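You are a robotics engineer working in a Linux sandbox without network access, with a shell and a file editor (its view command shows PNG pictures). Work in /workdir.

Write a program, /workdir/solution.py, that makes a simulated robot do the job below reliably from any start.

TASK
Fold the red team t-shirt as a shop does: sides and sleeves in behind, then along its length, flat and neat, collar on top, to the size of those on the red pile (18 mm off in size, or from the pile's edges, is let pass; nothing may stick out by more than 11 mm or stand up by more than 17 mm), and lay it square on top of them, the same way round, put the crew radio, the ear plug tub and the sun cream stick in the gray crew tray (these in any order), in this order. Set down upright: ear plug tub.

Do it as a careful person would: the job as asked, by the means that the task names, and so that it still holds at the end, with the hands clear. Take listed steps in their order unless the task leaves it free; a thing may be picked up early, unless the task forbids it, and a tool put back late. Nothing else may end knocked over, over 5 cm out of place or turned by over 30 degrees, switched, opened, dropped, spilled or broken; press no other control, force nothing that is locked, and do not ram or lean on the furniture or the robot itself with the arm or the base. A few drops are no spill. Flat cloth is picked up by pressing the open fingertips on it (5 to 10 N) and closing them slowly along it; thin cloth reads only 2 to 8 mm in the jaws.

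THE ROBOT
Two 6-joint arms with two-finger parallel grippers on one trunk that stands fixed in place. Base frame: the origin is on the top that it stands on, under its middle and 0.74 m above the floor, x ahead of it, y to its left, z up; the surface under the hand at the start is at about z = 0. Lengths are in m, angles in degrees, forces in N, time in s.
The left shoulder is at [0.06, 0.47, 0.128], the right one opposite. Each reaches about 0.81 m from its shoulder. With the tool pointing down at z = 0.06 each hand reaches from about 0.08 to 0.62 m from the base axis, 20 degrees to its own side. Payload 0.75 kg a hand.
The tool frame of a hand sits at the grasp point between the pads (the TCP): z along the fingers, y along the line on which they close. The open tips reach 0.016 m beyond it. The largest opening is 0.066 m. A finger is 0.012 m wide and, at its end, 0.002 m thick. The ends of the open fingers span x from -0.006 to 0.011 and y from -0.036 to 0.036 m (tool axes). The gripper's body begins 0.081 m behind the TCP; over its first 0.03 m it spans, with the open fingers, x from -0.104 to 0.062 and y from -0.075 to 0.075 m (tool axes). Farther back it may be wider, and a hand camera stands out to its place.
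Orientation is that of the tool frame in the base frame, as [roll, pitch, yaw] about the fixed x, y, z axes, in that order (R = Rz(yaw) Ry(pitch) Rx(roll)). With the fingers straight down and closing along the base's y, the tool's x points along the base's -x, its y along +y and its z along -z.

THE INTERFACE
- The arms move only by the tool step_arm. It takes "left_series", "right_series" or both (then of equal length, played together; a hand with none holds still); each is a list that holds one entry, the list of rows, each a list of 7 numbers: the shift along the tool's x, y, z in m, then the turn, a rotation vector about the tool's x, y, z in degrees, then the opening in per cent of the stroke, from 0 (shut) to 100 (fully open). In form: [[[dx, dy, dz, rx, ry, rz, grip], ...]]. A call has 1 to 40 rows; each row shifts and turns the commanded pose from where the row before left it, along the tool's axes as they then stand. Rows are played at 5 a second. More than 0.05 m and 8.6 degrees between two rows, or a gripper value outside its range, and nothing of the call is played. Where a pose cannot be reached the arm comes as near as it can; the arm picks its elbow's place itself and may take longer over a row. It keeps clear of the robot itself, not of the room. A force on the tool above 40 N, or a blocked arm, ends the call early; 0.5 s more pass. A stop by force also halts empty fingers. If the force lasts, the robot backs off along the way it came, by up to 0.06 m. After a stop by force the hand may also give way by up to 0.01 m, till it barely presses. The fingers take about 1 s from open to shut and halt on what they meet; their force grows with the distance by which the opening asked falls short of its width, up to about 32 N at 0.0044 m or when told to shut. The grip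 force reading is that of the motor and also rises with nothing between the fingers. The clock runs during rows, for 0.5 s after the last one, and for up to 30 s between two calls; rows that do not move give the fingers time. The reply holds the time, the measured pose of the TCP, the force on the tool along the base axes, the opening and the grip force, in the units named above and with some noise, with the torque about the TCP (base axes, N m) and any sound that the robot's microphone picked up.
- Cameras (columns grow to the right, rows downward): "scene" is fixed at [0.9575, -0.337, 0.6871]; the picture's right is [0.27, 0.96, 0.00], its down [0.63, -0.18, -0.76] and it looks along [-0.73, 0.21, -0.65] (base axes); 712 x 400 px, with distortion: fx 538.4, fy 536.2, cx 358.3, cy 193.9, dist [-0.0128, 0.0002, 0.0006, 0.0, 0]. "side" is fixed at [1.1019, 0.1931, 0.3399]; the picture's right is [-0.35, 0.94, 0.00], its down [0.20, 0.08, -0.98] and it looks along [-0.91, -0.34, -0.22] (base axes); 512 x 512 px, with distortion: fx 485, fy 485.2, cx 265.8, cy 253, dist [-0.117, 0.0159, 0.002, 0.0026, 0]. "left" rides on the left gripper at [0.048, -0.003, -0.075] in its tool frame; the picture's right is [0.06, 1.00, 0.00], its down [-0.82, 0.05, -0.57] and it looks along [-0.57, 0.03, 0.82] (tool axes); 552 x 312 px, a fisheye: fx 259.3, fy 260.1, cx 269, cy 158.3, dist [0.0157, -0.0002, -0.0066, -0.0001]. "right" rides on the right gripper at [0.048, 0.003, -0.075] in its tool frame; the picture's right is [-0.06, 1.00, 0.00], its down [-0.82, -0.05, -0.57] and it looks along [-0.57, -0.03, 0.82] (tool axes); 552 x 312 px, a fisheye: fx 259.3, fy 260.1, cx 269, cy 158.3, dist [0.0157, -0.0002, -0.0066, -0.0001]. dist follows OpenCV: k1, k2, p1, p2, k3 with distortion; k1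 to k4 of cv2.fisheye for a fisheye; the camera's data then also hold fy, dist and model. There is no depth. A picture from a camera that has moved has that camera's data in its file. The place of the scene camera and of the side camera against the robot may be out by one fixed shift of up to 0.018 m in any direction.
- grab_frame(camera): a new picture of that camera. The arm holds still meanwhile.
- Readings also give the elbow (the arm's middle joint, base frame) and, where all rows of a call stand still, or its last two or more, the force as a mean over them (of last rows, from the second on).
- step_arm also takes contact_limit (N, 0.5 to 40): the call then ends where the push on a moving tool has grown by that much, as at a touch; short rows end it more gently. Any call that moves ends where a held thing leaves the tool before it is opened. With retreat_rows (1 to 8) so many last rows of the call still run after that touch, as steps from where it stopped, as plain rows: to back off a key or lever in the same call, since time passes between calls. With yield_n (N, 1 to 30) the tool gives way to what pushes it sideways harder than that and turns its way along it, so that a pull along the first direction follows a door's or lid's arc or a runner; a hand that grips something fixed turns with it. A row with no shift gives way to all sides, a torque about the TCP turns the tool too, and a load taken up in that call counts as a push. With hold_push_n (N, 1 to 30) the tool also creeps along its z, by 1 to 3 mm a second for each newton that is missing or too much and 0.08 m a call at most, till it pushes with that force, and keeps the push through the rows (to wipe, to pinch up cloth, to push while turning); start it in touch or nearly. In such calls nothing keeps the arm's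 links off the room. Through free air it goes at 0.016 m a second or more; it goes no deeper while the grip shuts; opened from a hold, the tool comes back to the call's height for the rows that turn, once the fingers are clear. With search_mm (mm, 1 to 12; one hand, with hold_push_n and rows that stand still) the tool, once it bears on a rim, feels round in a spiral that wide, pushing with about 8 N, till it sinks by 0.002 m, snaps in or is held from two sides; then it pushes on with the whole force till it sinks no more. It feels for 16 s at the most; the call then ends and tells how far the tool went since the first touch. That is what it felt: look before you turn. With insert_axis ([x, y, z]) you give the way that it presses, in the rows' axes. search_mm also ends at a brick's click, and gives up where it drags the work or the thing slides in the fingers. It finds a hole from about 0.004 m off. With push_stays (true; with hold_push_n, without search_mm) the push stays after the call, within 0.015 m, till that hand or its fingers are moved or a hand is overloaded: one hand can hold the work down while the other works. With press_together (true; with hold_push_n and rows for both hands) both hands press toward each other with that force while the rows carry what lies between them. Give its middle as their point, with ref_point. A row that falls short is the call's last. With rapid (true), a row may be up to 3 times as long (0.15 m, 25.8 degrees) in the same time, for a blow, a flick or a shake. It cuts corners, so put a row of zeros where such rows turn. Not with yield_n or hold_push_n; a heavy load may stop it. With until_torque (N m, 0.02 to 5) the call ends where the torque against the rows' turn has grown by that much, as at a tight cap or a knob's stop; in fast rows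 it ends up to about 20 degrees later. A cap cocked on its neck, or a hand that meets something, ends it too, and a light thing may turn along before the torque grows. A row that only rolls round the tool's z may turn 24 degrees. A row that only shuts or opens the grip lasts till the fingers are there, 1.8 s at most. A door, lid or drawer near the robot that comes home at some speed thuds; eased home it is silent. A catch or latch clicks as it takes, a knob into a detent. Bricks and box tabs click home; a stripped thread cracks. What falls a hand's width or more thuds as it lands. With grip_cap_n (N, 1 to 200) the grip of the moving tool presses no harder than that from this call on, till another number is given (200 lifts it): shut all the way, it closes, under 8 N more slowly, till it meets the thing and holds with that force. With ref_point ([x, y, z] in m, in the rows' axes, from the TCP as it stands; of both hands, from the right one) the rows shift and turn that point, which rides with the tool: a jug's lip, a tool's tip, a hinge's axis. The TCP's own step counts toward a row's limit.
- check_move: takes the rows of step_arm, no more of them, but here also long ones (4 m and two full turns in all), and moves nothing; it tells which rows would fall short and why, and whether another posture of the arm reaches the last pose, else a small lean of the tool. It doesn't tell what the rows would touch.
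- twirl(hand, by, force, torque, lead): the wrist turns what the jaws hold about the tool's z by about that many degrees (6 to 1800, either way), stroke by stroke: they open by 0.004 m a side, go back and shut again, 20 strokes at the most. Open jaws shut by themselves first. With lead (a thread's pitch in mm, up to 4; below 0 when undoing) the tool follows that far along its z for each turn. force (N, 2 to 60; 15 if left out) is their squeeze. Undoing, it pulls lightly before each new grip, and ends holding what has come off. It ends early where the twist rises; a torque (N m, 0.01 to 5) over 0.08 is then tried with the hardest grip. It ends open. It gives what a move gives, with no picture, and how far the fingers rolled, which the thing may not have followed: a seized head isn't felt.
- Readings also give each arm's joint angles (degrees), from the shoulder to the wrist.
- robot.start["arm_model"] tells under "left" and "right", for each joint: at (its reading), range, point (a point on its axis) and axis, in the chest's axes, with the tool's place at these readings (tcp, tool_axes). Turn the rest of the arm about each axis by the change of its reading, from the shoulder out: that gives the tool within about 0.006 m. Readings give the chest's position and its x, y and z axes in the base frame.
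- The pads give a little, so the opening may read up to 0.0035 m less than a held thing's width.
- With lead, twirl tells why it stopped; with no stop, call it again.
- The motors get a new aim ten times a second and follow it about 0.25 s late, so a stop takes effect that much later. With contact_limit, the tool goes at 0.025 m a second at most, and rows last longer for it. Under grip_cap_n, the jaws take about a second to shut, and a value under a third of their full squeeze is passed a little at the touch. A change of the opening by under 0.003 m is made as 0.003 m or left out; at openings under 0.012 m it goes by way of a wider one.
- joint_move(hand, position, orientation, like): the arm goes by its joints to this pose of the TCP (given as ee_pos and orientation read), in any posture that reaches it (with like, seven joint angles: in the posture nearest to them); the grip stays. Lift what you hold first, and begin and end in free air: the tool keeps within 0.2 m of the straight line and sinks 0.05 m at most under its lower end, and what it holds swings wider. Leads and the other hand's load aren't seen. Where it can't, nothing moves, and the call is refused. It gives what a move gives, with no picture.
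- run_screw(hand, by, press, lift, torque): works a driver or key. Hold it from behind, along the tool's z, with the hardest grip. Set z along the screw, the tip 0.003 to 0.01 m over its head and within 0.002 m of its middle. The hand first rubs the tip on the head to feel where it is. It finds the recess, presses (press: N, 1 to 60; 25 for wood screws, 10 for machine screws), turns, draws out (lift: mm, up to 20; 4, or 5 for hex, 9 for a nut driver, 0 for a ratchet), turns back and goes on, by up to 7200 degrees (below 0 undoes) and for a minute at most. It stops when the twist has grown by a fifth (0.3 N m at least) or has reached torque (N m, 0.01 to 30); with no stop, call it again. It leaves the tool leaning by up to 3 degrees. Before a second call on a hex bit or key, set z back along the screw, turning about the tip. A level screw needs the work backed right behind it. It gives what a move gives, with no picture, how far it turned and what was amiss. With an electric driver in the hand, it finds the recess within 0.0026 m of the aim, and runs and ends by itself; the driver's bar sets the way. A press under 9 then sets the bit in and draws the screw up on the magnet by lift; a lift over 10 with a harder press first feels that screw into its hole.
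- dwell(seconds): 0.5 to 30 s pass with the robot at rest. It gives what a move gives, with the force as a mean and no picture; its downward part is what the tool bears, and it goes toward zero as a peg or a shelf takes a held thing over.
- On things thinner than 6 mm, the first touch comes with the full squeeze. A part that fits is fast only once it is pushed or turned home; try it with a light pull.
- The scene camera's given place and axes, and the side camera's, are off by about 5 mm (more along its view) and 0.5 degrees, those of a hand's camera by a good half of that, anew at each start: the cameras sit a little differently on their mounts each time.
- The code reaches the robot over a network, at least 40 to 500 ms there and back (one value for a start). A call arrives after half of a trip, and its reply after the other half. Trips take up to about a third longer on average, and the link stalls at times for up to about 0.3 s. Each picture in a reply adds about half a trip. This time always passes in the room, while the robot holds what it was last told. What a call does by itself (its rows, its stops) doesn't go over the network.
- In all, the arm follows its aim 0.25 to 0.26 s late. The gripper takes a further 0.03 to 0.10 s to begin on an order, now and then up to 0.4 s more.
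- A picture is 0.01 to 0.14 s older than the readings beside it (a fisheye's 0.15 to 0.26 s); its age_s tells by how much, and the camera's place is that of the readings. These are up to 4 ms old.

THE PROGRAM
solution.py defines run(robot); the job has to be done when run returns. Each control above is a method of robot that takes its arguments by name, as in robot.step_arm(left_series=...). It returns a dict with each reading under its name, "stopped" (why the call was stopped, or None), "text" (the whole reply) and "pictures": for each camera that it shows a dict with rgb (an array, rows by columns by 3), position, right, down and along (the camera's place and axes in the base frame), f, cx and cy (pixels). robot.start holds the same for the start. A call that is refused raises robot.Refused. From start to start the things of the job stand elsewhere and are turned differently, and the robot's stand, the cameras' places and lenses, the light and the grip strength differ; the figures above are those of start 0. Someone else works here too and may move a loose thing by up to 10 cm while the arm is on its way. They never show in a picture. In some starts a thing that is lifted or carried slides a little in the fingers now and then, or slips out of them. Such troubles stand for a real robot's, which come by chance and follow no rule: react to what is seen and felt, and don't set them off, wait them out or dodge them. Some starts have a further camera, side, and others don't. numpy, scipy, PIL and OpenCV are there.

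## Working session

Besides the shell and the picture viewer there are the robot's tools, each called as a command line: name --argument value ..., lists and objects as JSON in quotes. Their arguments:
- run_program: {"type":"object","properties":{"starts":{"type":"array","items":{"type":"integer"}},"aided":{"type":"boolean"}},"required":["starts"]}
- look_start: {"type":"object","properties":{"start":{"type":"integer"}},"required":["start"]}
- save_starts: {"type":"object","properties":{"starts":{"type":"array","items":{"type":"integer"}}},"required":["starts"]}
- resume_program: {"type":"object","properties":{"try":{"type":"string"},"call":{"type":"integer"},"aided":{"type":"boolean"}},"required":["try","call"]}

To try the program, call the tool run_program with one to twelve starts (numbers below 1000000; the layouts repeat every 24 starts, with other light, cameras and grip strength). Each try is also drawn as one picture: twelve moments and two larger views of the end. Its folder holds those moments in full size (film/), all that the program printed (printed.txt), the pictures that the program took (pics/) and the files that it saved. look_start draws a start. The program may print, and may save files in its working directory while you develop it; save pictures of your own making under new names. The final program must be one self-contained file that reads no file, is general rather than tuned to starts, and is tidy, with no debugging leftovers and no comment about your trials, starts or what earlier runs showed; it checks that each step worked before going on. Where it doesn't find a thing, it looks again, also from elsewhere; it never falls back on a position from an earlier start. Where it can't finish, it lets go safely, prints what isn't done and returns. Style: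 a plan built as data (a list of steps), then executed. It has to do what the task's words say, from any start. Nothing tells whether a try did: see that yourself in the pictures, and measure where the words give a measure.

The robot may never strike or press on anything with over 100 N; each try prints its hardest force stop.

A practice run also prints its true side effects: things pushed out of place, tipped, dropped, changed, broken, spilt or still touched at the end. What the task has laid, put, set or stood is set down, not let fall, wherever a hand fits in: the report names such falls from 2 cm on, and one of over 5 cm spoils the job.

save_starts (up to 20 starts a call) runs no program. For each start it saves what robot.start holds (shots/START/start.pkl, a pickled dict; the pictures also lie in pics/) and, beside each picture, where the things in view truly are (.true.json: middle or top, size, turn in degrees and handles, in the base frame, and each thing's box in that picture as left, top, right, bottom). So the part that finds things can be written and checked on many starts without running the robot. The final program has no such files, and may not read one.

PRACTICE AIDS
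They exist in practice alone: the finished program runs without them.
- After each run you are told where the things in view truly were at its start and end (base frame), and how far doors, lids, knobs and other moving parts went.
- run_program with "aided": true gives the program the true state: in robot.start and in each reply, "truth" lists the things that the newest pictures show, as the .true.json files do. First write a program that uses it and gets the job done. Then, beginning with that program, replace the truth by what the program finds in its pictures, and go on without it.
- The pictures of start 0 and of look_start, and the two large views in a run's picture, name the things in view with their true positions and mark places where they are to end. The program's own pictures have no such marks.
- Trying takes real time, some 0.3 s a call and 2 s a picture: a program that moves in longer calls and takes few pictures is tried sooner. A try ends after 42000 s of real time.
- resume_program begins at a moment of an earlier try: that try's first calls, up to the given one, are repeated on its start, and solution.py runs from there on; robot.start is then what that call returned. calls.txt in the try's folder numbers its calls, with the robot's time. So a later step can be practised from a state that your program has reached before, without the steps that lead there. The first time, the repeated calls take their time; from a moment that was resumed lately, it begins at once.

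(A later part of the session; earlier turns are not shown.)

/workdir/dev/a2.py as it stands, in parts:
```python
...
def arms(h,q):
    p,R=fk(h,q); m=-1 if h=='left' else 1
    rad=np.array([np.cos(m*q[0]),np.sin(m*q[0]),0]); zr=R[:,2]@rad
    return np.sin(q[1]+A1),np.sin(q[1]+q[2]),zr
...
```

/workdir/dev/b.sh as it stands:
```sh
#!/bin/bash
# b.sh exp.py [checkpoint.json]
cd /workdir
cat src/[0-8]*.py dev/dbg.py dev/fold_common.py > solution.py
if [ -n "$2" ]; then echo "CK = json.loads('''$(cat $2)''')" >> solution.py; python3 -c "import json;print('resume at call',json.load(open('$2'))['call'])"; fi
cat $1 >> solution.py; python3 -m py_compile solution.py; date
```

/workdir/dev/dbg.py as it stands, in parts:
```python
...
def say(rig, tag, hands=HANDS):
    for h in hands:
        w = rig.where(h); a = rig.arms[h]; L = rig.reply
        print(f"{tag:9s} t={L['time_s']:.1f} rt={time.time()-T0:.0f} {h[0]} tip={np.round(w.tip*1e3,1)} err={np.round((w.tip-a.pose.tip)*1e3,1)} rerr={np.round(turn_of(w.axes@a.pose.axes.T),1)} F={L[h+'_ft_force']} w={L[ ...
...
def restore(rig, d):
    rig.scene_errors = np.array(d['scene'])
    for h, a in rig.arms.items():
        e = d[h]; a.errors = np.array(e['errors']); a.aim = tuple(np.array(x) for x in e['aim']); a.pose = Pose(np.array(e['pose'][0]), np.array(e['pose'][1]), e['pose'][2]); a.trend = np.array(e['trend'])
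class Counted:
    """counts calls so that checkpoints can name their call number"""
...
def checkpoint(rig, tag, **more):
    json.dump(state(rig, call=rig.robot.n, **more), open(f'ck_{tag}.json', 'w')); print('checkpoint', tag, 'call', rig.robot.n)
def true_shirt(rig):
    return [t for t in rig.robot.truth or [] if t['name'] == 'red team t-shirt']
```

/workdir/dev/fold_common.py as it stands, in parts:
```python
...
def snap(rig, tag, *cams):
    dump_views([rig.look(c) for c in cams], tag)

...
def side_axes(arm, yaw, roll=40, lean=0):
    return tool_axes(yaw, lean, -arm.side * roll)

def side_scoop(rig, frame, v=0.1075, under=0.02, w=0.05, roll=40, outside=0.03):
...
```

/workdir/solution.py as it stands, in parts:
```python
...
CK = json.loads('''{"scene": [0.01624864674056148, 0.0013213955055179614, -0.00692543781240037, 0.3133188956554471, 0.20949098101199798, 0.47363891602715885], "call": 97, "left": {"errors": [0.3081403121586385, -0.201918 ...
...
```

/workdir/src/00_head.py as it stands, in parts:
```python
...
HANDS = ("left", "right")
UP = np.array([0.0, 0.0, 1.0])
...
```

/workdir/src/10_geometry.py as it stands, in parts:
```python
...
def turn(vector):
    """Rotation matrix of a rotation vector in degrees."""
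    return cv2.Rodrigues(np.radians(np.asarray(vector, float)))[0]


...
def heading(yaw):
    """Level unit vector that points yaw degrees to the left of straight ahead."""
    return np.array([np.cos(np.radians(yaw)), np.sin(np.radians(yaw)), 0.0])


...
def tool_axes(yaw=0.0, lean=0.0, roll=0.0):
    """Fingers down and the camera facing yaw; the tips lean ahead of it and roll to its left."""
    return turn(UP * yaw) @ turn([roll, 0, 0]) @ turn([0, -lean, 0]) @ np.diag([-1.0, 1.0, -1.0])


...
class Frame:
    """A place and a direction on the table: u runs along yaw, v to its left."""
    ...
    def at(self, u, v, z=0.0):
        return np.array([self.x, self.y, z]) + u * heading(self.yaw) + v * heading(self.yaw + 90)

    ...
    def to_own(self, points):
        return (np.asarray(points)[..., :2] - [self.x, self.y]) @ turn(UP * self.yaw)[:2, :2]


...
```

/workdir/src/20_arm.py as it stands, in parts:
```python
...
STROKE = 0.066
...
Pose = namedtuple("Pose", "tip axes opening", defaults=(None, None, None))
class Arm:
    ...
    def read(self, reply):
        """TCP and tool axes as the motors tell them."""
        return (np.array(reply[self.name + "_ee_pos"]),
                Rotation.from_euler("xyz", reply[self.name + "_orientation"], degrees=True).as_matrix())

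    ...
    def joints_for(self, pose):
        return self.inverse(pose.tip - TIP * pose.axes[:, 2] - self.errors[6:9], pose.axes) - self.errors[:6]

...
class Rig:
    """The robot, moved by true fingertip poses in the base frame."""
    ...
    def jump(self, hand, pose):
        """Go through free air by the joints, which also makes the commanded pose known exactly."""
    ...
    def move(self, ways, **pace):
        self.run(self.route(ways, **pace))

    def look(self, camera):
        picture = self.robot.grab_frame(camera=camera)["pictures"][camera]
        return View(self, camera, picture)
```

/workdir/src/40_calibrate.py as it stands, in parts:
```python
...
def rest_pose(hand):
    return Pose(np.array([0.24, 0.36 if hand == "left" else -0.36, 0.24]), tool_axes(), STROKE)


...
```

View /workdir/view/a.png

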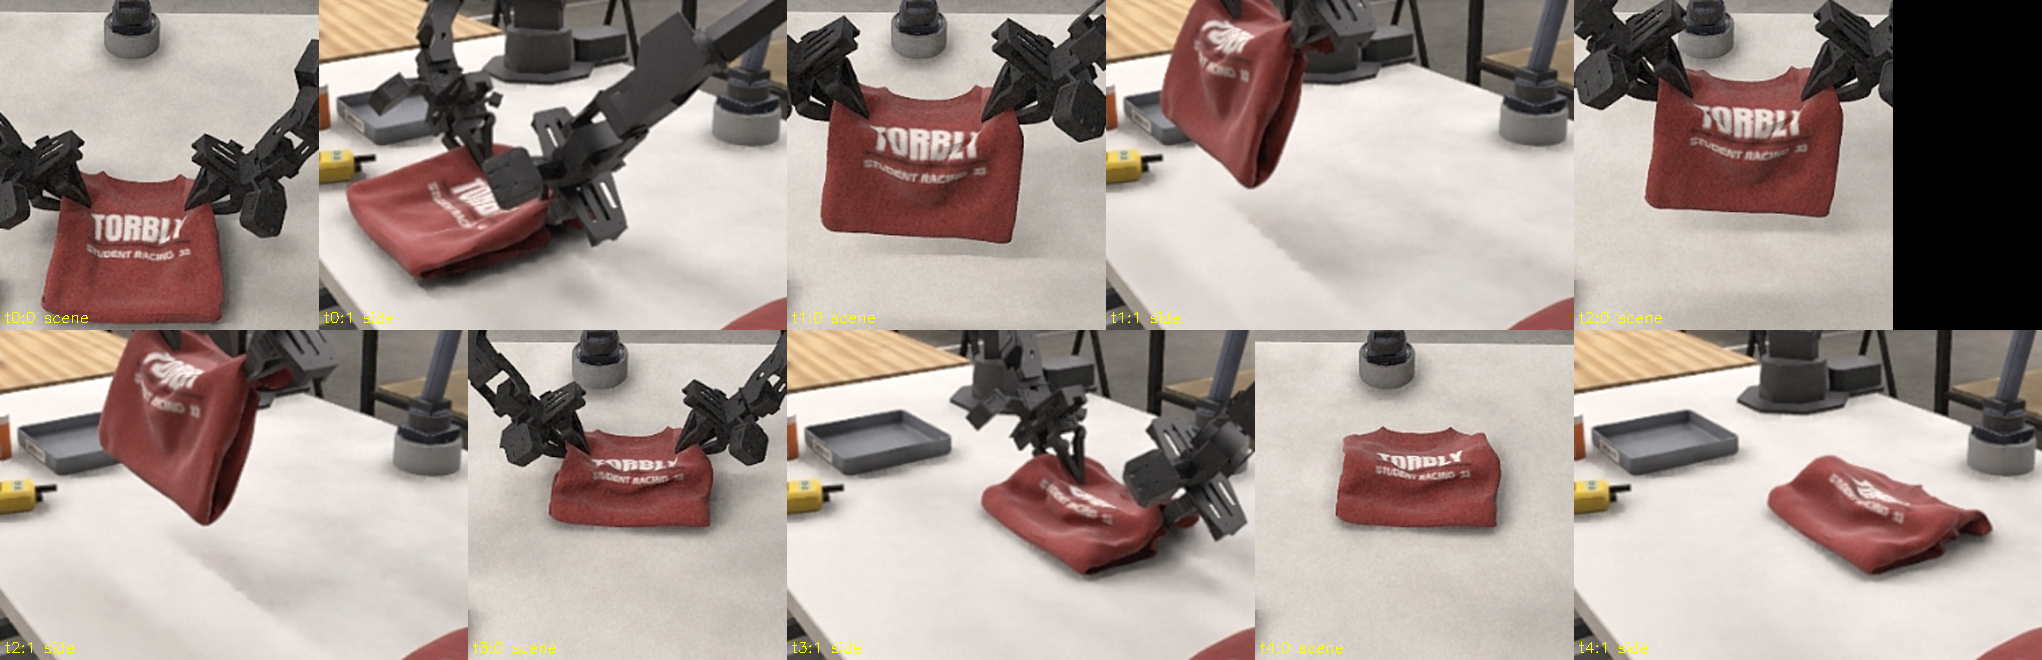

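```bash
cd /workdir && cat >> dev/fold_common.py <<'E'

PILE = np.array([0.122, 0.1075])

def glide(a, b, share):
    """The frame part of the way from a to b, on the arc that a steady push follows."""
    angle = b.yaw - a.yaw
    chord = np.array([b.x - a.x, b.y - a.y, 0.0])
    scale = np.sin(np.radians(share * angle / 2)) / np.sin(np.radians(angle / 2)) if abs(angle) > 0.01 else share
    shift = scale * turn(UP * (share - 1) * angle / 2) @ chord
    return Frame(a.x + shift[0], a.y + shift[1], a.yaw + share * angle)

def push(rig, pile, goal, side, offset, lean=25, flip=False, speed=0.08):
    """side: the direction of the pushed side's inward normal in the pile's frame"""
    half = PILE[0] if side % 180 == 0 else PILE[1]
    def pose(frame, gap, z):
        face = Frame(frame.x, frame.y, frame.yaw + side)
        axes = tool_axes(face.yaw + 180, -lean) if flip else tool_axes(face.yaw, lean)
        return Pose(face.at(-half - gap - (0.010 if flip else 0.005), offset, z), axes, STROKE)
    path = [pose(pile, 0.025, 0.12), pose(pile, 0.02, 0.011)]
    print('q', [np.round(rig.arms['left'].joints_for(p)) for p in (path[0], pose(goal, 0, 0.011))])
    rig.move({'left': path}, speed=0.2)
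    rig.move({'left': [pose(glide(pile, goal, f), 0, 0.011) for f in np.linspace(0, 1, 7)]}, speed=speed)
    say(rig, 'pushed', ['left'])
    rig.move({'left': [pose(goal, 0.02, 0.013), pose(goal, 0.03, 0.12)]}, speed=0.2)

def true_pile(rig):
    return [(t['centre'], t['yaw'] - 90) for t in rig.robot.truth or [] if t['name'] == 'folded team t-shirt']

def over(rig, tag, x, y, yaw=0):
    rig.move({'left': [Pose(np.array([x - 0.12, y, 0.26]), tool_axes(yaw, -15), STROKE)]}, speed=0.22, rest=2)
    snap(rig, tag, 'scene', 'left'); print(tag, true_pile(rig))
E
cat > dev/e24.py <<'E'
def run(robot):
    rig = Rig(Counted(robot, CK['call'])); restore(rig, CK)
    over(rig, 'p0', 0.414, 0.472)
    pile = Frame(0.414, 0.472, 5.0); goal = Frame(0.27, 0.305, -22)
    b = glide(pile, goal, 0.01); d = pile.to_own(np.array([b.x, b.y])); print('dir', np.degrees(np.arctan2(d[1], d[0])), 'curv', np.radians(b.yaw - pile.yaw) / np.linalg.norm(d))
    push(rig, pile, goal, -90, 0.068)
    over(rig, 'p1', 0.30, 0.305)
    checkpoint(rig, 'p')
E
dev/b.sh dev/e24.py runs/015_start15/ck_f.json
```

```text
resume at call 97
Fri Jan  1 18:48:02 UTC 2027
```

resume_program --try "015_start15" --call 97 --aided true

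```text
start 15: the program ran to its end; ended at 180 s after 9 calls; force stops 0; side effects: te pile was pushed out of place; picture: runs/029_start15/film.png
truly, at the start (base frame, m): red team t-shirt middle [0.371, 0.05, 0.002], its own corners (two of the hem, then the upper outer ends) [[0.631, -0.132, 0.002], [0.631, 0.232, 0.003], [0.244, 0.324, 0.003], [0.244, -0.224, 0.003]], the middle of its top edge [0.147, 0.05, 0.002], 100% lying open; crew radio middle [0.566, -0.198, 0.015], turned 71.0 degrees; gray crew tray top [0.385, -0.35, 0.004], turned 90.0 degrees; ear plug tub middle [0.586, -0.372, 0.023], turned 115.0 degrees; sun cream stick middle [0.516, -0.395, 0.035], turned 90.0 degrees; folded team t-shirt middle [0.414, 0.472, 0.031], turned 95.0 degrees; folded team t-shirt middle [0.414, 0.466, 0.01], turned 92.0 degrees; gray crew tray middle [0.385, -0.35, 0.015], turned 90.0 degrees
truly, at the end (base frame, m): red team t-shirt middle [0.479, 0.012, 0.012], its own corners (two of the hem, then the upper outer ends) [[0.419, -0.053, 0.001], [0.412, 0.067, 0.001], [0.415, -0.002, 0.015], [0.434, 0.036, 0.012]], the middle of its top edge [0.352, 0.016, 0.002], 32% lying open; crew radio middle [0.566, -0.198, 0.015], turned 71.0 degrees; gray crew tray top [0.385, -0.35, 0.004], turned 90.0 degrees; ear plug tub middle [0.586, -0.372, 0.023], turned 115.0 degrees; sun cream stick middle [0.516, -0.395, 0.035], turned 90.0 degrees; gray crew tray middle [0.385, -0.35, 0.015], turned 90.0 degrees; folded team t-shirt middle [0.341, 0.268, 0.031], turned 98.0 degrees; folded team t-shirt middle [0.343, 0.272, 0.01], turned 95.0 degrees
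p0 [([0.414, 0.472, 0.031], 5.0), ([0.414, 0.466, 0.01], 2.0)]
dir -122.40539138822628 curv -2.1173168013837462
q [array([ 30.,  23.,  79., -21.,  92., 117.]), array([ -0.,  13., 119., -25.,  64., 127.])]
pushed    t=172.4 rt=14 l tip=[378.5 388.   15.6] err=[3.3 4.1 4.6] rerr=[-0.  -0.8  0.6] F=[6.8, 2.9, 3.4] w=0.0659 g=0.2
p1 [([0.341, 0.268, 0.031], 8.0), ([0.343, 0.272, 0.01], 5.0)]
checkpoint p call 106
```

```bash
cd /workdir && python3 dev/sv.py 029 a 2 400 p0 p1 && cat runs/029_start15/calls.txt | tail -12 | cut -c1-200; ls runs/029_start15/film
```

```text
95 159.6 s step_arm
96 159.9 s grab_frame
97 160.5 s grab_frame
98 162.4 s step_arm
99 162.7 s grab_frame
100 163.2 s grab_frame
101 167.6 s step_arm
102 172.4 s step_arm
103 174.0 s step_arm
104 178.6 s step_arm
105 178.8 s grab_frame
106 179.3 s grab_frame
00_160s.png
01_160s.png
02_163s.png
03_163s.png
04_163s.png
05_172s.png
06_172s.png
07_179s.png
08_179s.png
09_179s.png
10_180s.png
11_180s.png
```

View /workdir/view/a.png

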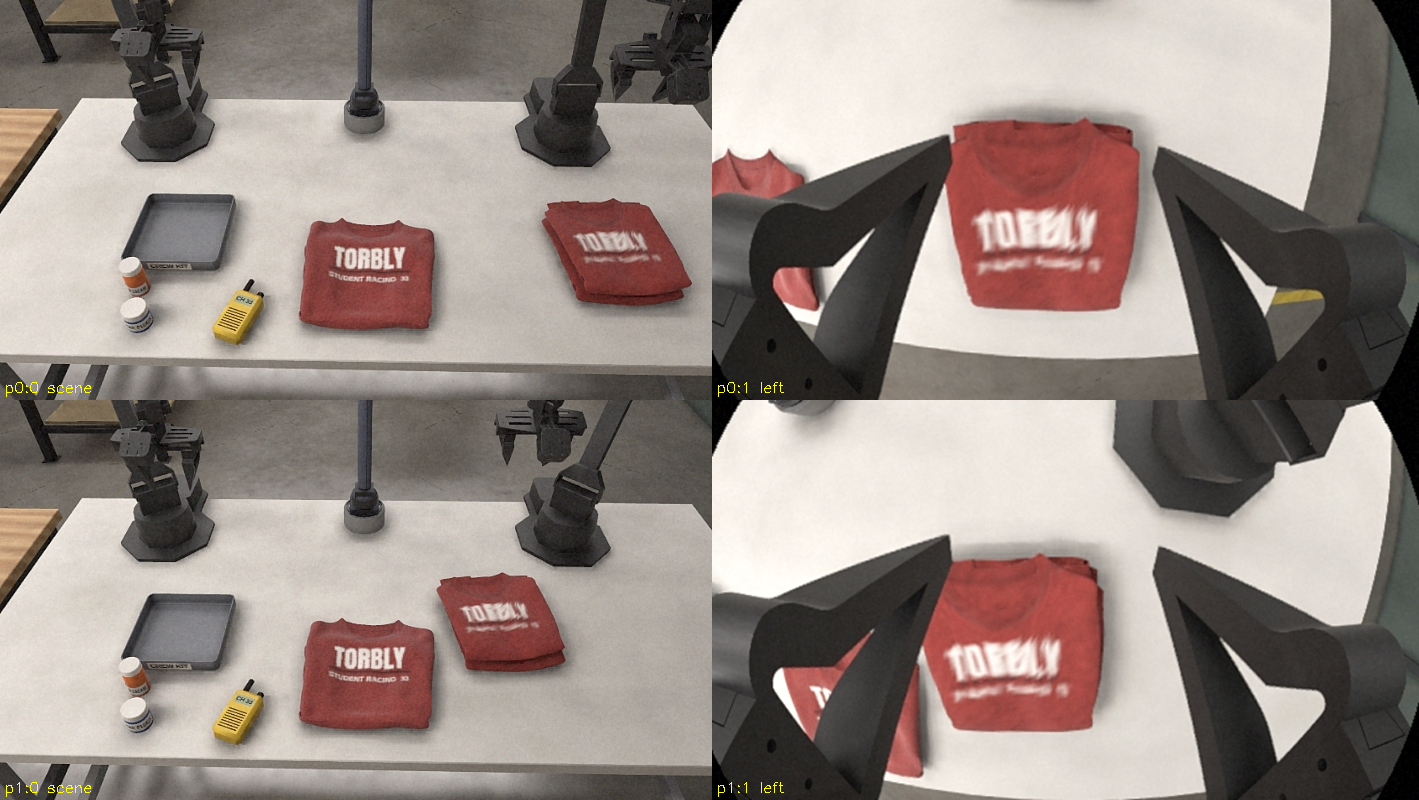

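View /workdir/runs/029_start15/film/05_172s.png

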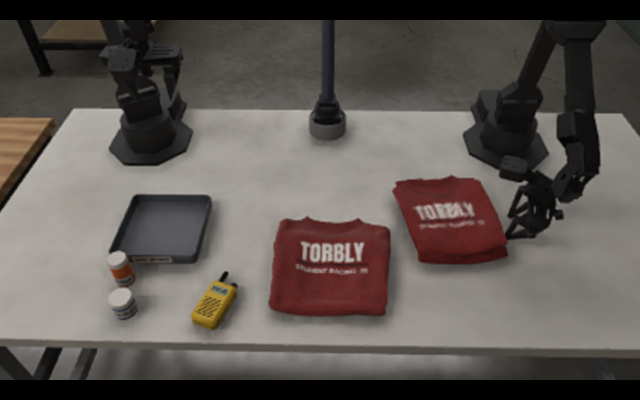

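```bash
cd /workdir && python3 - <<'E'
s=open('dev/fold_common.py').read()
s=s.replace("def push(rig, pile, goal, side, offset, lean=25, flip=False, speed=0.08):","def push(rig, pile, goal, side, offset, lean=25, flip=False, speed=0.08, z=0.007):")
s=s.replace("path = [pose(pile, 0.025, 0.12), pose(pile, 0.02, 0.011)]","path = [pose(pile, 0.025, 0.12), pose(pile, 0.02, z)]").replace("pose(glide(pile, goal, f), 0, 0.011)","pose(glide(pile, goal, f), 0, z)")
s=s.replace("    rig.move({'left': path}, speed=0.2)\n","    rig.jump('left', path[0])\n    rig.move({'left': path[1:]}, speed=0.2)\n")
open('dev/fold_common.py','w').write(s)
E
cat > dev/e25.py <<'E'
def run(robot):
    rig = Rig(Counted(robot, CK['call'])); restore(rig, CK)
    def now():
        rig.look('scene'); t = sorted(true_pile(rig), key=lambda t: t[0][2])
        return [Frame(c[0], c[1], y) for c, y in t]
    lo, hi = now()
    for side, off, d, L, k, lean in [(-90, 0, 0, .06, 0, 35), (90, 0, 0, .08, 0, 35), (-90, .065, 0, .08, -3, 35), (90, -.065, 0, .08, 5, 35), (-90, .04, -20, .08, 0, 35), (90, .04, -20, .08, 0, 35),
                                     (180, 0, 0, .06, 0, 5), (-90, -.065, 0, .06, 5, 35), (90, .065, 0, .06, -8, 35)]:
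        ang = np.degrees(k * L); c = L * heading(lo.yaw + side + d + ang / 2)
        goal = Frame(lo.x + c[0], lo.y + c[1], lo.yaw + ang)
        push(rig, lo, goal, side, off, lean)
        l2, h2 = now()
        print('TEST', side, off, d, L, k, 'want', np.round(lo.to_own(np.array([goal.x, goal.y])) * 1e3), round(ang, 1), 'got', np.round(lo.to_own(np.array([l2.x, l2.y])) * 1e3), l2.yaw - lo.yaw, 'upper', np.round(l2.to_own(np.array([h2.x, h2.y])) * 1e3), h2.yaw - l2.yaw, l2)
        lo = l2
E
dev/b.sh dev/e25.py runs/015_start15/ck_f.json
```

```text
resume at call 97
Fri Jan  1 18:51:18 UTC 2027
```

resume_program --try "015_start15" --call 97 --aided true

```text
start 15: the program crashed; ended at 224 s after 32 calls; force stops 0; side effects: te pile was pushed out of place; picture: runs/030_start15/film.png
truly, at the start (base frame, m): red team t-shirt middle [0.371, 0.05, 0.002], its own corners (two of the hem, then the upper outer ends) [[0.631, -0.132, 0.002], [0.631, 0.232, 0.003], [0.244, 0.324, 0.003], [0.244, -0.224, 0.003]], the middle of its top edge [0.147, 0.05, 0.002], 100% lying open; crew radio middle [0.566, -0.198, 0.015], turned 71.0 degrees; gray crew tray top [0.385, -0.35, 0.004], turned 90.0 degrees; ear plug tub middle [0.586, -0.372, 0.023], turned 115.0 degrees; sun cream stick middle [0.516, -0.395, 0.035], turned 90.0 degrees; folded team t-shirt middle [0.414, 0.472, 0.031], turned 95.0 degrees; folded team t-shirt middle [0.414, 0.466, 0.01], turned 92.0 degrees; gray crew tray middle [0.385, -0.35, 0.015], turned 90.0 degrees
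truly, at the end (base frame, m): red team t-shirt middle [0.479, 0.012, 0.012], its own corners (two of the hem, then the upper outer ends) [[0.419, -0.053, 0.001], [0.412, 0.067, 0.001], [0.415, -0.002, 0.015], [0.434, 0.036, 0.012]], the middle of its top edge [0.352, 0.016, 0.002], 32% lying open; crew radio middle [0.566, -0.198, 0.015], turned 71.0 degrees; gray crew tray top [0.385, -0.35, 0.004], turned 90.0 degrees; ear plug tub middle [0.586, -0.372, 0.023], turned 115.0 degrees; sun cream stick middle [0.516, -0.395, 0.035], turned 90.0 degrees; folded team t-shirt middle [0.393, 0.512, 0.031], turned 102.0 degrees; folded team t-shirt middle [0.39, 0.512, 0.01], turned 101.0 degrees; gray crew tray middle [0.385, -0.35, 0.015], turned 90.0 degrees
 -27., 102., 123.]), array([ 19.,  36.,  83., -28.,  85., 131.])]
pushed    t=189.7 rt=33 l tip=[492.8 521.6  15.2] err=[-0.2 13.8  8.2] rerr=[ 0.7 -1.   1.4] F=[7.0, 7.1, 5.2] w=0.0659 g=0.3
TEST -90 0.065 0 0.08 -3 want [-10. -79.] -13.8 got [ -2. -49.] -11.0 upper [ -1. -12.] 1.0 Frame(x=0.412, y=0.443, yaw=-10.0)
q [array([ -39.,   26.,   79.,   32.,   96., -122.]), array([ -19.,   37.,   81.,   31.,   86., -132.])]
pushed    t=200.9 rt=46 l tip=[498.1 426.7   7.2] err=[-0.4 -1.1  0.2] rerr=[ 0.  -0.1 -0.1] F=[-7.3, 2.6, 1.1] w=0.0659 g=0.0
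TEST 90 -0.065 0 0.08 5 want [-16.  78.] 22.9 got [-19.  67.] 20.0 upper [ 2. -1.] 1.0 Frame(x=0.405, y=0.512, yaw=10.0)
q [array([ 42.,  23.,  84., -28.,  96., 125.]), array([ 31.,  21., 111., -34.,  70., 130.])]
pushed    t=210.9 rt=57 l tip=[413.1 556.7  11.5] err=[2.2 5.7 4.5] rerr=[ 0.4 -1.1  0.8] F=[5.4, 5.2, 2.9] w=0.0659 g=0.2
TEST -90 0.04 -20 0.08 0 want [-27. -75.] 0.0 got [ -8. -63.] 6.0 upper [ 3. -1.] 1.0 Frame(x=0.408, y=0.449, yaw=16.0)
q [array([ -37.,   26.,   78.,   23.,  106., -143.]), array([ -25.,   26.,  102.,   28.,   81., -143.])]
pushed    t=221.1 rt=68 l tip=[405.3 407.6   6.9] err=[-0.9 -2.  -0.1] rerr=[-0.3 -0.2 -0.1] F=[7.5, -3.8, -2.6] w=0.0659 g=0.0
TEST 90 0.04 -20 0.08 0 want [27. 75.] 0.0 got [ 0. 66.] -5.0 upper [ 3. -1.] 1.0 Frame(x=0.39, y=0.512, yaw=11.0)
q [array([  8.,  31.,  63.,   1.,  94., 177.]), array([  8.,  21., 101.,   1.,  66., 177.])]
Traceback (most recent call last):
  File "solution.py", line 716, in run
    push(rig, lo, goal, side, off, lean)
    ~~~~^^^^^^^^^^^^^^^^^^^^^^^^^^^^^^^^
  File "solution.py", line 693, in push
    rig.jump('left', path[0])
    ~~~~~~~~^^^^^^^^^^^^^^^^^
  File "solution.py", line 212, in jump
    self.reply = self.robot.joint_move(hand=hand, position=tcp.tolist(), orientation=angles.tolist())
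                 ~~~~~~~~~~~~~~~~~~~~~^^^^^^^^^^^^^^^^^^^^^^^^^^^^^^^^^^^^^^^^^^^^^^^^^^^^^^^^^^^^^^^
  File "solution.py", line 483, in g
    s.n += 1; r = f(*a, **k)
                  ~^^^^^^^^^
Refused: it found no way there; nothing moved
```

```bash
cd /workdir && cat runs/030_start15/printed.txt | cut -c1-220 | head -20
```

```text
q [array([ 36.,  18.,  91., -27.,  95., 128.]), array([ 26.,  21., 110., -32.,  71., 132.])]
pushed    t=168.1 rt=9 l tip=[412.5 523.4  11.4] err=[0.4 5.  4.4] rerr=[ 0.5 -0.3  0.9] F=[5.3, 5.8, 0.9] w=0.0659 g=0.1
TEST -90 0 0 0.06 0 want [ -0. -60.] 0.0 got [  2. -47.] 4.0 upper [3. 3.] 1.0 Frame(x=0.418, y=0.419, yaw=6.0)
q [array([ -39.,   30.,   72.,   26.,  106., -135.]), array([ -29.,   27.,  100.,   31.,   79., -138.])]
pushed    t=178.5 rt=20 l tip=[420.1 384.7   7.4] err=[-1.3 -1.9  0.4] rerr=[-0.3 -0.2 -0.3] F=[7.1, -4.5, -2.7] w=0.0659 g=0.1
TEST 90 0 0 0.08 0 want [-0. 80.] 0.0 got [ 3. 73.] -5.0 upper [ 2. -1.] 1.0 Frame(x=0.413, y=0.492, yaw=1.0)
q [array([ 34.,  32.,  69., -27., 102., 123.]), array([ 19.,  36.,  83., -28.,  85., 131.])]
pushed    t=189.7 rt=33 l tip=[492.8 521.6  15.2] err=[-0.2 13.8  8.2] rerr=[ 0.7 -1.   1.4] F=[7.0, 7.1, 5.2] w=0.0659 g=0.3
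TEST -90 0.065 0 0.08 -3 want [-10. -79.] -13.8 got [ -2. -49.] -11.0 upper [ -1. -12.] 1.0 Frame(x=0.412, y=0.443, yaw=-10.0)
q [array([ -39.,   26.,   79.,   32.,   96., -122.]), array([ -19.,   37.,   81.,   31.,   86., -132.])]
pushed    t=200.9 rt=46 l tip=[498.1 426.7   7.2] err=[-0.4 -1.1  0.2] rerr=[ 0.  -0.1 -0.1] F=[-7.3, 2.6, 1.1] w=0.0659 g=0.0
TEST 90 -0.065 0 0.08 5 want [-16.  78.] 22.9 got [-19.  67.] 20.0 upper [ 2. -1.] 1.0 Frame(x=0.405, y=0.512, yaw=10.0)
q [array([ 42.,  23.,  84., -28.,  96., 125.]), array([ 31.,  21., 111., -34.,  70., 130.])]
pushed    t=210.9 rt=57 l tip=[413.1 556.7  11.5] err=[2.2 5.7 4.5] rerr=[ 0.4 -1.1  0.8] F=[5.4, 5.2, 2.9] w=0.0659 g=0.2
TEST -90 0.04 -20 0.08 0 want [-27. -75.] 0.0 got [ -8. -63.] 6.0 upper [ 3. -1.] 1.0 Frame(x=0.408, y=0.449, yaw=16.0)
q [array([ -37.,   26.,   78.,   23.,  106., -143.]), array([ -25.,   26.,  102.,   28.,   81., -143.])]
pushed    t=221.1 rt=68 l tip=[405.3 407.6   6.9] err=[-0.9 -2.  -0.1] rerr=[-0.3 -0.2 -0.1] F=[7.5, -3.8, -2.6] w=0.0659 g=0.0
TEST 90 0.04 -20 0.08 0 want [27. 75.] 0.0 got [ 0. 66.] -5.0 upper [ 3. -1.] 1.0 Frame(x=0.39, y=0.512, yaw=11.0)
q [array([  8.,  31.,  63.,   1.,  94., 177.]), array([  8.,  21., 101.,   1.,  66., 177.])]
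Traceback (most recent call last):
```

```bash
cd /workdir
cat >> dev/fold_common.py <<'E'

def release(rig, yaw):
    def away(h):
        p = rig.arms[h].pose; out = heading(yaw + rig.arms[h].side * 90)
        return [Pose(p.tip + 0.001 * UP, None, 0.022), Pose(p.tip + 0.003 * UP + 0.008 * out, None, 0.03), Pose(p.tip + 0.005 * UP + 0.055 * out), Pose(p.tip + 0.08 * UP + 0.06 * out)]
    rig.move({h: away(h) for h in HANDS}, speed=0.12)

def qs(rig, tag):
    print(tag, [np.round(rig.reply[h + '_joint angles']) for h in HANDS])
E
cat > dev/e26.py <<'E'
def run(robot):
    rig = Rig(Counted(robot, CK['call'])); restore(rig, CK)
    end = Frame(0.42, 0.012, -2.0)
    held = side_scoop(rig, end, v=0.11, under=0.016, roll=35, outside=0.025); print(held)
    def both(frame, du, z, spread=0.003, roll=42):
        return {h: Pose(frame.at(du, held[h][1] + a.side * spread, z), side_axes(a, frame.yaw, roll), 0) for h, a in rig.arms.items()}
    def ways(points): return {h: [p[h] for p in points] for h in HANDS}
    goal = Frame(0.19, -0.01, 0)
    rig.move(ways([both(end, -0.02, 0.025), both(goal, 0.02, 0.025), both(goal, 0, 0.015)]), speed=0.12)
    say(rig, 'down'); qs(rig, 'down'); snap(rig, 't0', 'scene', 'side')
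    release(rig, 0)
    rig.move({h: [rest_pose(h)] for h in HANDS}, speed=0.22)
    snap(rig, 't1', 'scene', 'side'); print(true_shirt(rig))
    pile = Frame(0.414, 0.466, 2.0)
    face = Frame(0.414, 0.466, -2.5); ang = -27; c = 0.205 * heading(face.yaw - 90 + ang / 2)
    push(rig, face, Frame(face.x + c[0], face.y + c[1], face.yaw + ang), -90, 0.045, 35, z=0.005)
    over(rig, 'p1', 0.37, 0.27, -20)
    rig.move({'left': [Pose(np.array([0.14, 0.0, 0.26]), tool_axes(0, -15), STROKE)]}, speed=0.22, rest=2)
    snap(rig, 'p2', 'left')
    rig.move({h: [rest_pose(h)] for h in HANDS}, speed=0.22)
    checkpoint(rig, 'p')
E
dev/b.sh dev/e26.py runs/015_start15/ck_f.json
```

```text
resume at call 97
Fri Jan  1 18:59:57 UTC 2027
```

resume_program --try "015_start15" --call 97 --aided true

```text
start 15: the program ran to its end; ended at 205 s after 19 calls; force stops 0; side effects: te pile was pushed out of place; picture: runs/031_start15/film.png
truly, at the start (base frame, m): red team t-shirt middle [0.371, 0.05, 0.002], its own corners (two of the hem, then the upper outer ends) [[0.631, -0.132, 0.002], [0.631, 0.232, 0.003], [0.244, 0.324, 0.003], [0.244, -0.224, 0.003]], the middle of its top edge [0.147, 0.05, 0.002], 100% lying open; crew radio middle [0.566, -0.198, 0.015], turned 71.0 degrees; gray crew tray top [0.385, -0.35, 0.004], turned 90.0 degrees; ear plug tub middle [0.586, -0.372, 0.023], turned 115.0 degrees; sun cream stick middle [0.516, -0.395, 0.035], turned 90.0 degrees; folded team t-shirt middle [0.414, 0.472, 0.031], turned 95.0 degrees; folded team t-shirt middle [0.414, 0.466, 0.01], turned 92.0 degrees; gray crew tray middle [0.385, -0.35, 0.015], turned 90.0 degrees
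truly, at the end (base frame, m): red team t-shirt middle [0.246, -0.01, 0.013], its own corners (two of the hem, then the upper outer ends) [[0.177, -0.075, 0.001], [0.181, 0.045, 0.002], [0.182, -0.022, 0.013], [0.202, 0.013, 0.014]], the middle of its top edge [0.119, -0.014, 0.002], 31% lying open; crew radio middle [0.566, -0.198, 0.015], turned 71.0 degrees; gray crew tray top [0.385, -0.35, 0.004], turned 90.0 degrees; ear plug tub middle [0.586, -0.372, 0.023], turned 115.0 degrees; sun cream stick middle [0.516, -0.395, 0.035], turned 90.0 degrees; folded team t-shirt middle [0.367, 0.284, 0.031], turned 68.0 degrees; gray crew tray middle [0.385, -0.35, 0.015], turned 90.0 degrees; folded team t-shirt middle [0.373, 0.287, 0.01], turned 66.0 degrees
closed    t=173.6 rt=176 l tip=[421.8  81.9  12.5] err=[-0.7 -3.6  1.3] rerr=[-0.3 -0.2 -0. ] F=[-1.2, -0.6, 0.7] w=0.0076 g=6.2
closed    t=173.6 rt=176 r tip=[417.3 -57.6  13.4] err=[-0.1  3.9  2.3] rerr=[ 0.1 -0.3  0.1] F=[-0.6, -0.5, 1.8] w=0.0122 g=21.2
{'left': array([-0.0006,  0.0699]), 'right': array([-0.0002, -0.0696])}
down      t=176.8 rt=244 l tip=[188.5  63.3  14.9] err=[-1.5  0.4 -0.1] rerr=[ 0.3 -0.1 -0.1] F=[2.3, -3.7, 0.0] w=0.0072 g=5.2
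down      t=176.8 rt=244 r tip=[189.9 -80.4  14.8] err=[-0.1  2.2 -0.2] rerr=[ 0.  -0.1 -0.2] F=[1.5, 3.1, 1.1] w=0.012 g=21.6
down [array([ 64.,   9.,   0., 133.,  89.,  19., -21.]), array([ 61.,   8.,   0., 136., 100.,  19., -27.])]
[{'name': 'red team t-shirt', 'centre': [0.246, -0.01, 0.013], 'corners': [[0.352, 0.103, 0.022], [0.135, 0.098, 0.005], [0.139, -0.134, 0.006], [0.356, -0.115, 0.014]], 'top_z': 0.038, 'own_corners': [[0.177, -0.075, 0.001], [0.181, 0.045, 0.002], [0.182, -0.022, 0.013], [0.202, 0.013, 0.014]], 'lies_open': 0.31, 'neck': [0.119, -0.014, 0.002]}]
q [array([ 32.,  28.,  75., -27., 100., 125.]), array([ -2.,  31.,  93., -30.,  79., 130.])]
pushed    t=192.5 rt=301 l tip=[458.8 358.3  16.8] err=[ 6.7 13.6 11.8] rerr=[ 0.2 -1.7  1.9] F=[3.6, 6.3, 10.6] w=0.0659 g=0.0
p1 [([0.367, 0.284, 0.031], -22.0), ([0.373, 0.287, 0.01], -24.0)]
checkpoint p call 116
```

```bash
cd /workdir && R=$(ls runs | tail -1 | cut -c1-3); cut -c1-420 runs/${R}_start15/printed.txt; B=0.08,0.62,-0.2,0.45 CR=0.1 python3 dev/sv.py $R a 3 330 t0 t1 p1 p2
```

```text
closed    t=173.6 rt=176 l tip=[421.8  81.9  12.5] err=[-0.7 -3.6  1.3] rerr=[-0.3 -0.2 -0. ] F=[-1.2, -0.6, 0.7] w=0.0076 g=6.2
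closed    t=173.6 rt=176 r tip=[417.3 -57.6  13.4] err=[-0.1  3.9  2.3] rerr=[ 0.1 -0.3  0.1] F=[-0.6, -0.5, 1.8] w=0.0122 g=21.2
{'left': array([-0.0006,  0.0699]), 'right': array([-0.0002, -0.0696])}
down      t=176.8 rt=244 l tip=[188.5  63.3  14.9] err=[-1.5  0.4 -0.1] rerr=[ 0.3 -0.1 -0.1] F=[2.3, -3.7, 0.0] w=0.0072 g=5.2
down      t=176.8 rt=244 r tip=[189.9 -80.4  14.8] err=[-0.1  2.2 -0.2] rerr=[ 0.  -0.1 -0.2] F=[1.5, 3.1, 1.1] w=0.012 g=21.6
down [array([ 64.,   9.,   0., 133.,  89.,  19., -21.]), array([ 61.,   8.,   0., 136., 100.,  19., -27.])]
[{'name': 'red team t-shirt', 'centre': [0.246, -0.01, 0.013], 'corners': [[0.352, 0.103, 0.022], [0.135, 0.098, 0.005], [0.139, -0.134, 0.006], [0.356, -0.115, 0.014]], 'top_z': 0.038, 'own_corners': [[0.177, -0.075, 0.001], [0.181, 0.045, 0.002], [0.182, -0.022, 0.013], [0.202, 0.013, 0.014]], 'lies_open': 0.31, 'neck': [0.119, -0.014, 0.002]}]
q [array([ 32.,  28.,  75., -27., 100., 125.]), array([ -2.,  31.,  93., -30.,  79., 130.])]
pushed    t=192.5 rt=301 l tip=[458.8 358.3  16.8] err=[ 6.7 13.6 11.8] rerr=[ 0.2 -1.7  1.9] F=[3.6, 6.3, 10.6] w=0.0659 g=0.0
p1 [([0.367, 0.284, 0.031], -22.0), ([0.373, 0.287, 0.01], -24.0)]
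checkpoint p call 116
```

View /workdir/view/a.png

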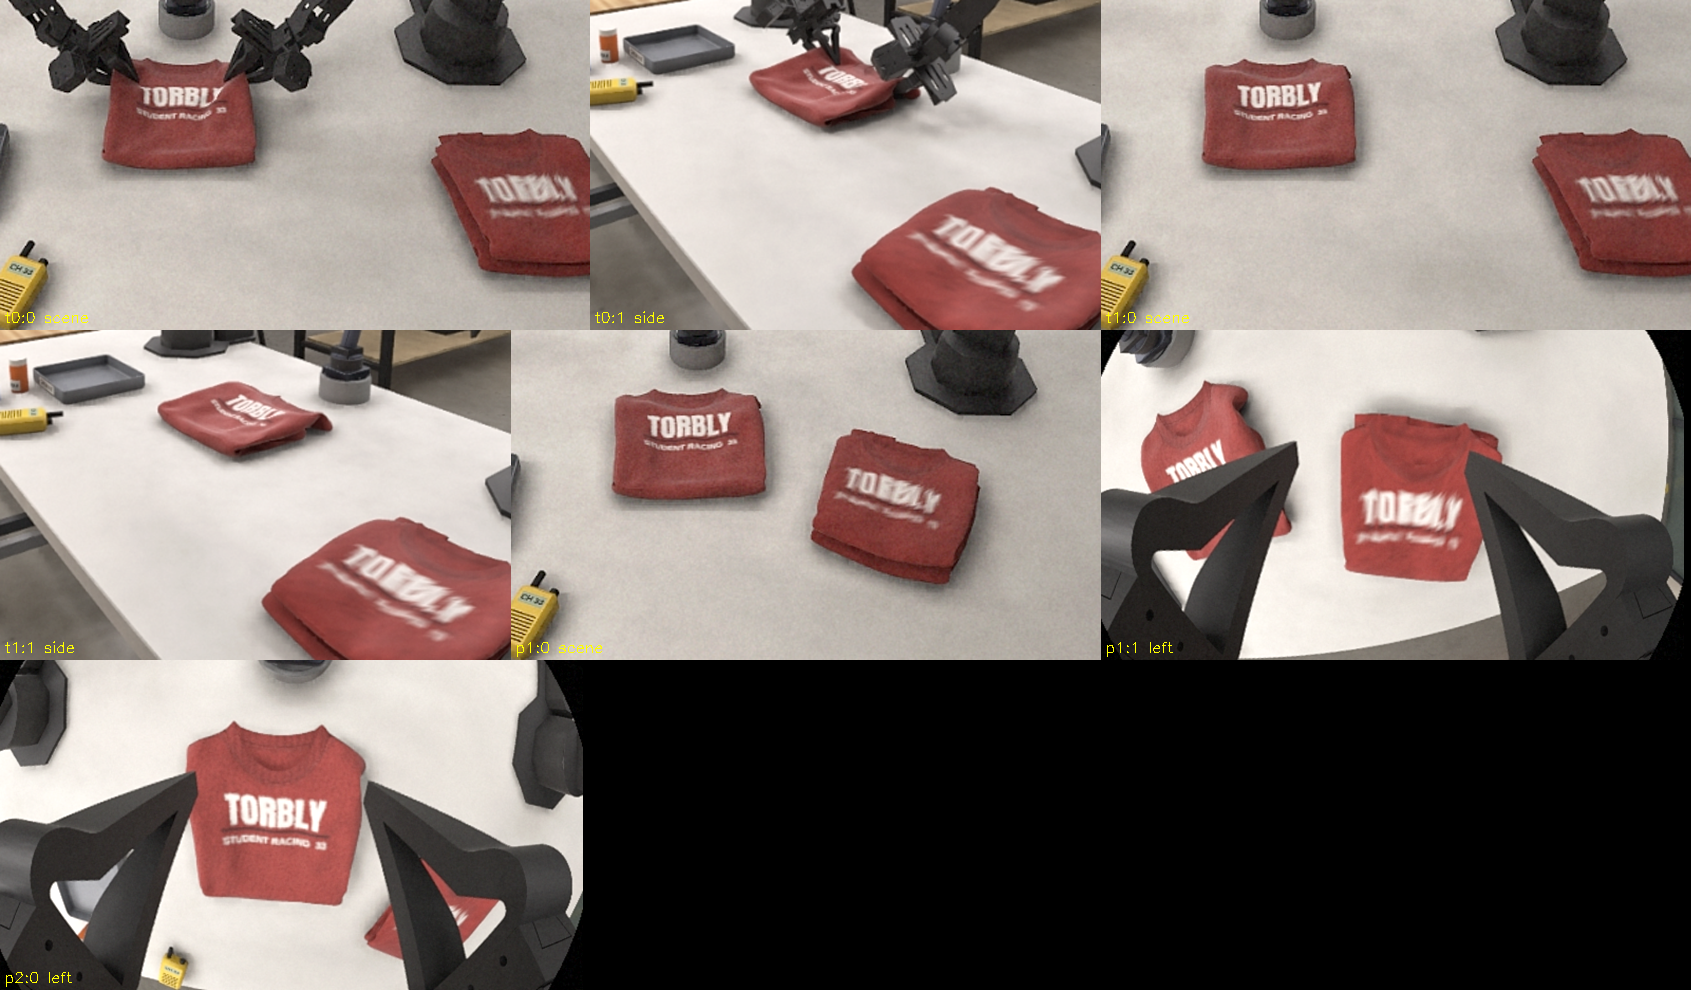

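```bash
cd /workdir
cat > dev/e27.py <<'E'
def run(robot):
    rig = Rig(Counted(robot, CK['call'])); restore(rig, CK)
    end = Frame(0.180, -0.012, 0)
    held = side_scoop(rig, end, v=0.11, under=0.016, roll=35, outside=0.025); print(held)
    def both(frame, du, z, spread=0.003, roll=42):
        return {h: Pose(frame.at(du, held[h][1] + a.side * spread, z), side_axes(a, frame.yaw, roll), 0) for h, a in rig.arms.items()}
    def ways(points): return {h: [p[h] for p in points] for h in HANDS}
    pile = Frame(0.369, 0.285, -23); T = 0.041
    rig.move(ways([both(end, 0.0, 0.04), both(end, 0.02, 0.10), both(end, 0.08, 0.18), both(end, 0.14, 0.25), both(pile, 0.095, T + 0.205, roll=50)]), speed=0.17, rest=2)
    say(rig, 'up'); qs(rig, 'up'); snap(rig, 't1', 'scene', 'side')
    arc = [both(pile, 0.118 - r * np.cos(np.radians(t)), T + 0.015 + r * np.sin(np.radians(t)), roll=50) for t, r in ((81, 0.148), (55, 0.158), (30, 0.168), (12, 0.175), (0, 0.175))]
    rig.move(ways(arc[:1]), speed=0.12); snap(rig, 't2', 'scene', 'side')
    rig.move(ways(arc[1:]), speed=0.12)
    say(rig, 'down'); qs(rig, 'down'); snap(rig, 't3', 'scene', 'side')
    release(rig, pile.yaw)
    rig.move({'right': [rest_pose('right')]}, speed=0.22)
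    over(rig, 'p1', 0.37, 0.27, -20); snap(rig, 't4', 'scene', 'side'); print(true_shirt(rig))
    checkpoint(rig, 't')
E
dev/b.sh dev/e27.py runs/031_start15/ck_p.json
```

```text
resume at call 116
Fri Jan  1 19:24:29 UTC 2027
```

resume_program --try "031_start15" --call 116 --aided true

```text
start 15: the program crashed; ended at 210 s after 2 calls; force stops 1, the hardest at 50 N; side effects: te pile was pushed out of place; te shirt is still touched; picture: runs/032_start15/film.png
truly, at the start (base frame, m): red team t-shirt middle [0.371, 0.05, 0.002], its own corners (two of the hem, then the upper outer ends) [[0.631, -0.132, 0.002], [0.631, 0.232, 0.003], [0.244, 0.324, 0.003], [0.244, -0.224, 0.003]], the middle of its top edge [0.147, 0.05, 0.002], 100% lying open; crew radio middle [0.566, -0.198, 0.015], turned 71.0 degrees; gray crew tray top [0.385, -0.35, 0.004], turned 90.0 degrees; ear plug tub middle [0.586, -0.372, 0.023], turned 115.0 degrees; sun cream stick middle [0.516, -0.395, 0.035], turned 90.0 degrees; folded team t-shirt middle [0.414, 0.472, 0.031], turned 95.0 degrees; folded team t-shirt middle [0.414, 0.466, 0.01], turned 92.0 degrees; gray crew tray middle [0.385, -0.35, 0.015], turned 90.0 degrees
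truly, at the end (base frame, m): red team t-shirt middle [0.246, -0.01, 0.013], its own corners (two of the hem, then the upper outer ends) [[0.177, -0.075, 0.001], [0.181, 0.045, 0.002], [0.182, -0.022, 0.013], [0.202, 0.013, 0.014]], the middle of its top edge [0.119, -0.014, 0.002], 31% lying open; crew radio middle [0.566, -0.198, 0.015], turned 71.0 degrees; gray crew tray top [0.385, -0.35, 0.004], turned 90.0 degrees; ear plug tub middle [0.586, -0.372, 0.023], turned 115.0 degrees; sun cream stick middle [0.516, -0.395, 0.035], turned 90.0 degrees; folded team t-shirt middle [0.367, 0.284, 0.031], turned 68.0 degrees; folded team t-shirt middle [0.373, 0.287, 0.01], turned 66.0 degrees; gray crew tray middle [0.385, -0.35, 0.015], turned 90.0 degrees
Traceback (most recent call last):
  File "solution.py", line 718, in run
    held = side_scoop(rig, end, v=0.11, under=0.016, roll=35, outside=0.025); print(held)
  File "solution.py", line 670, in side_scoop
    rig.run(rows)
    ~~~~~~~^^^^^^
  File "solution.py", line 253, in run
    raise Failed(f"the move ended early: {stopped}")
<run_path>.Failed: the move ended early: stopped in row 4 (right hand): the force on the tool passed its limit at 50 N (the readings are from after the stop); the commanded pose is now the measured one
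```

```bash
cd /workdir; R=$(ls runs | tail -1 | cut -c1-3); B=0.18,0.56,0.08,0.48 CR=0.25 python3 dev/sv.py $R a 5 330 t1 t2 t3 t4 p1:1
```

```text
Traceback (most recent call last):
  File "/workdir/dev/sv.py", line 11, in <module>
    p=it.split(':'); vs=pickle.load(open(f'{d}/{p[0]}.pkl','rb'))
                                    ~~~~^^^^^^^^^^^^^^^^^^^^^^^^
FileNotFoundError: [Errno 2] No such file or directory: 'runs/032_start15/t1.pkl'
```

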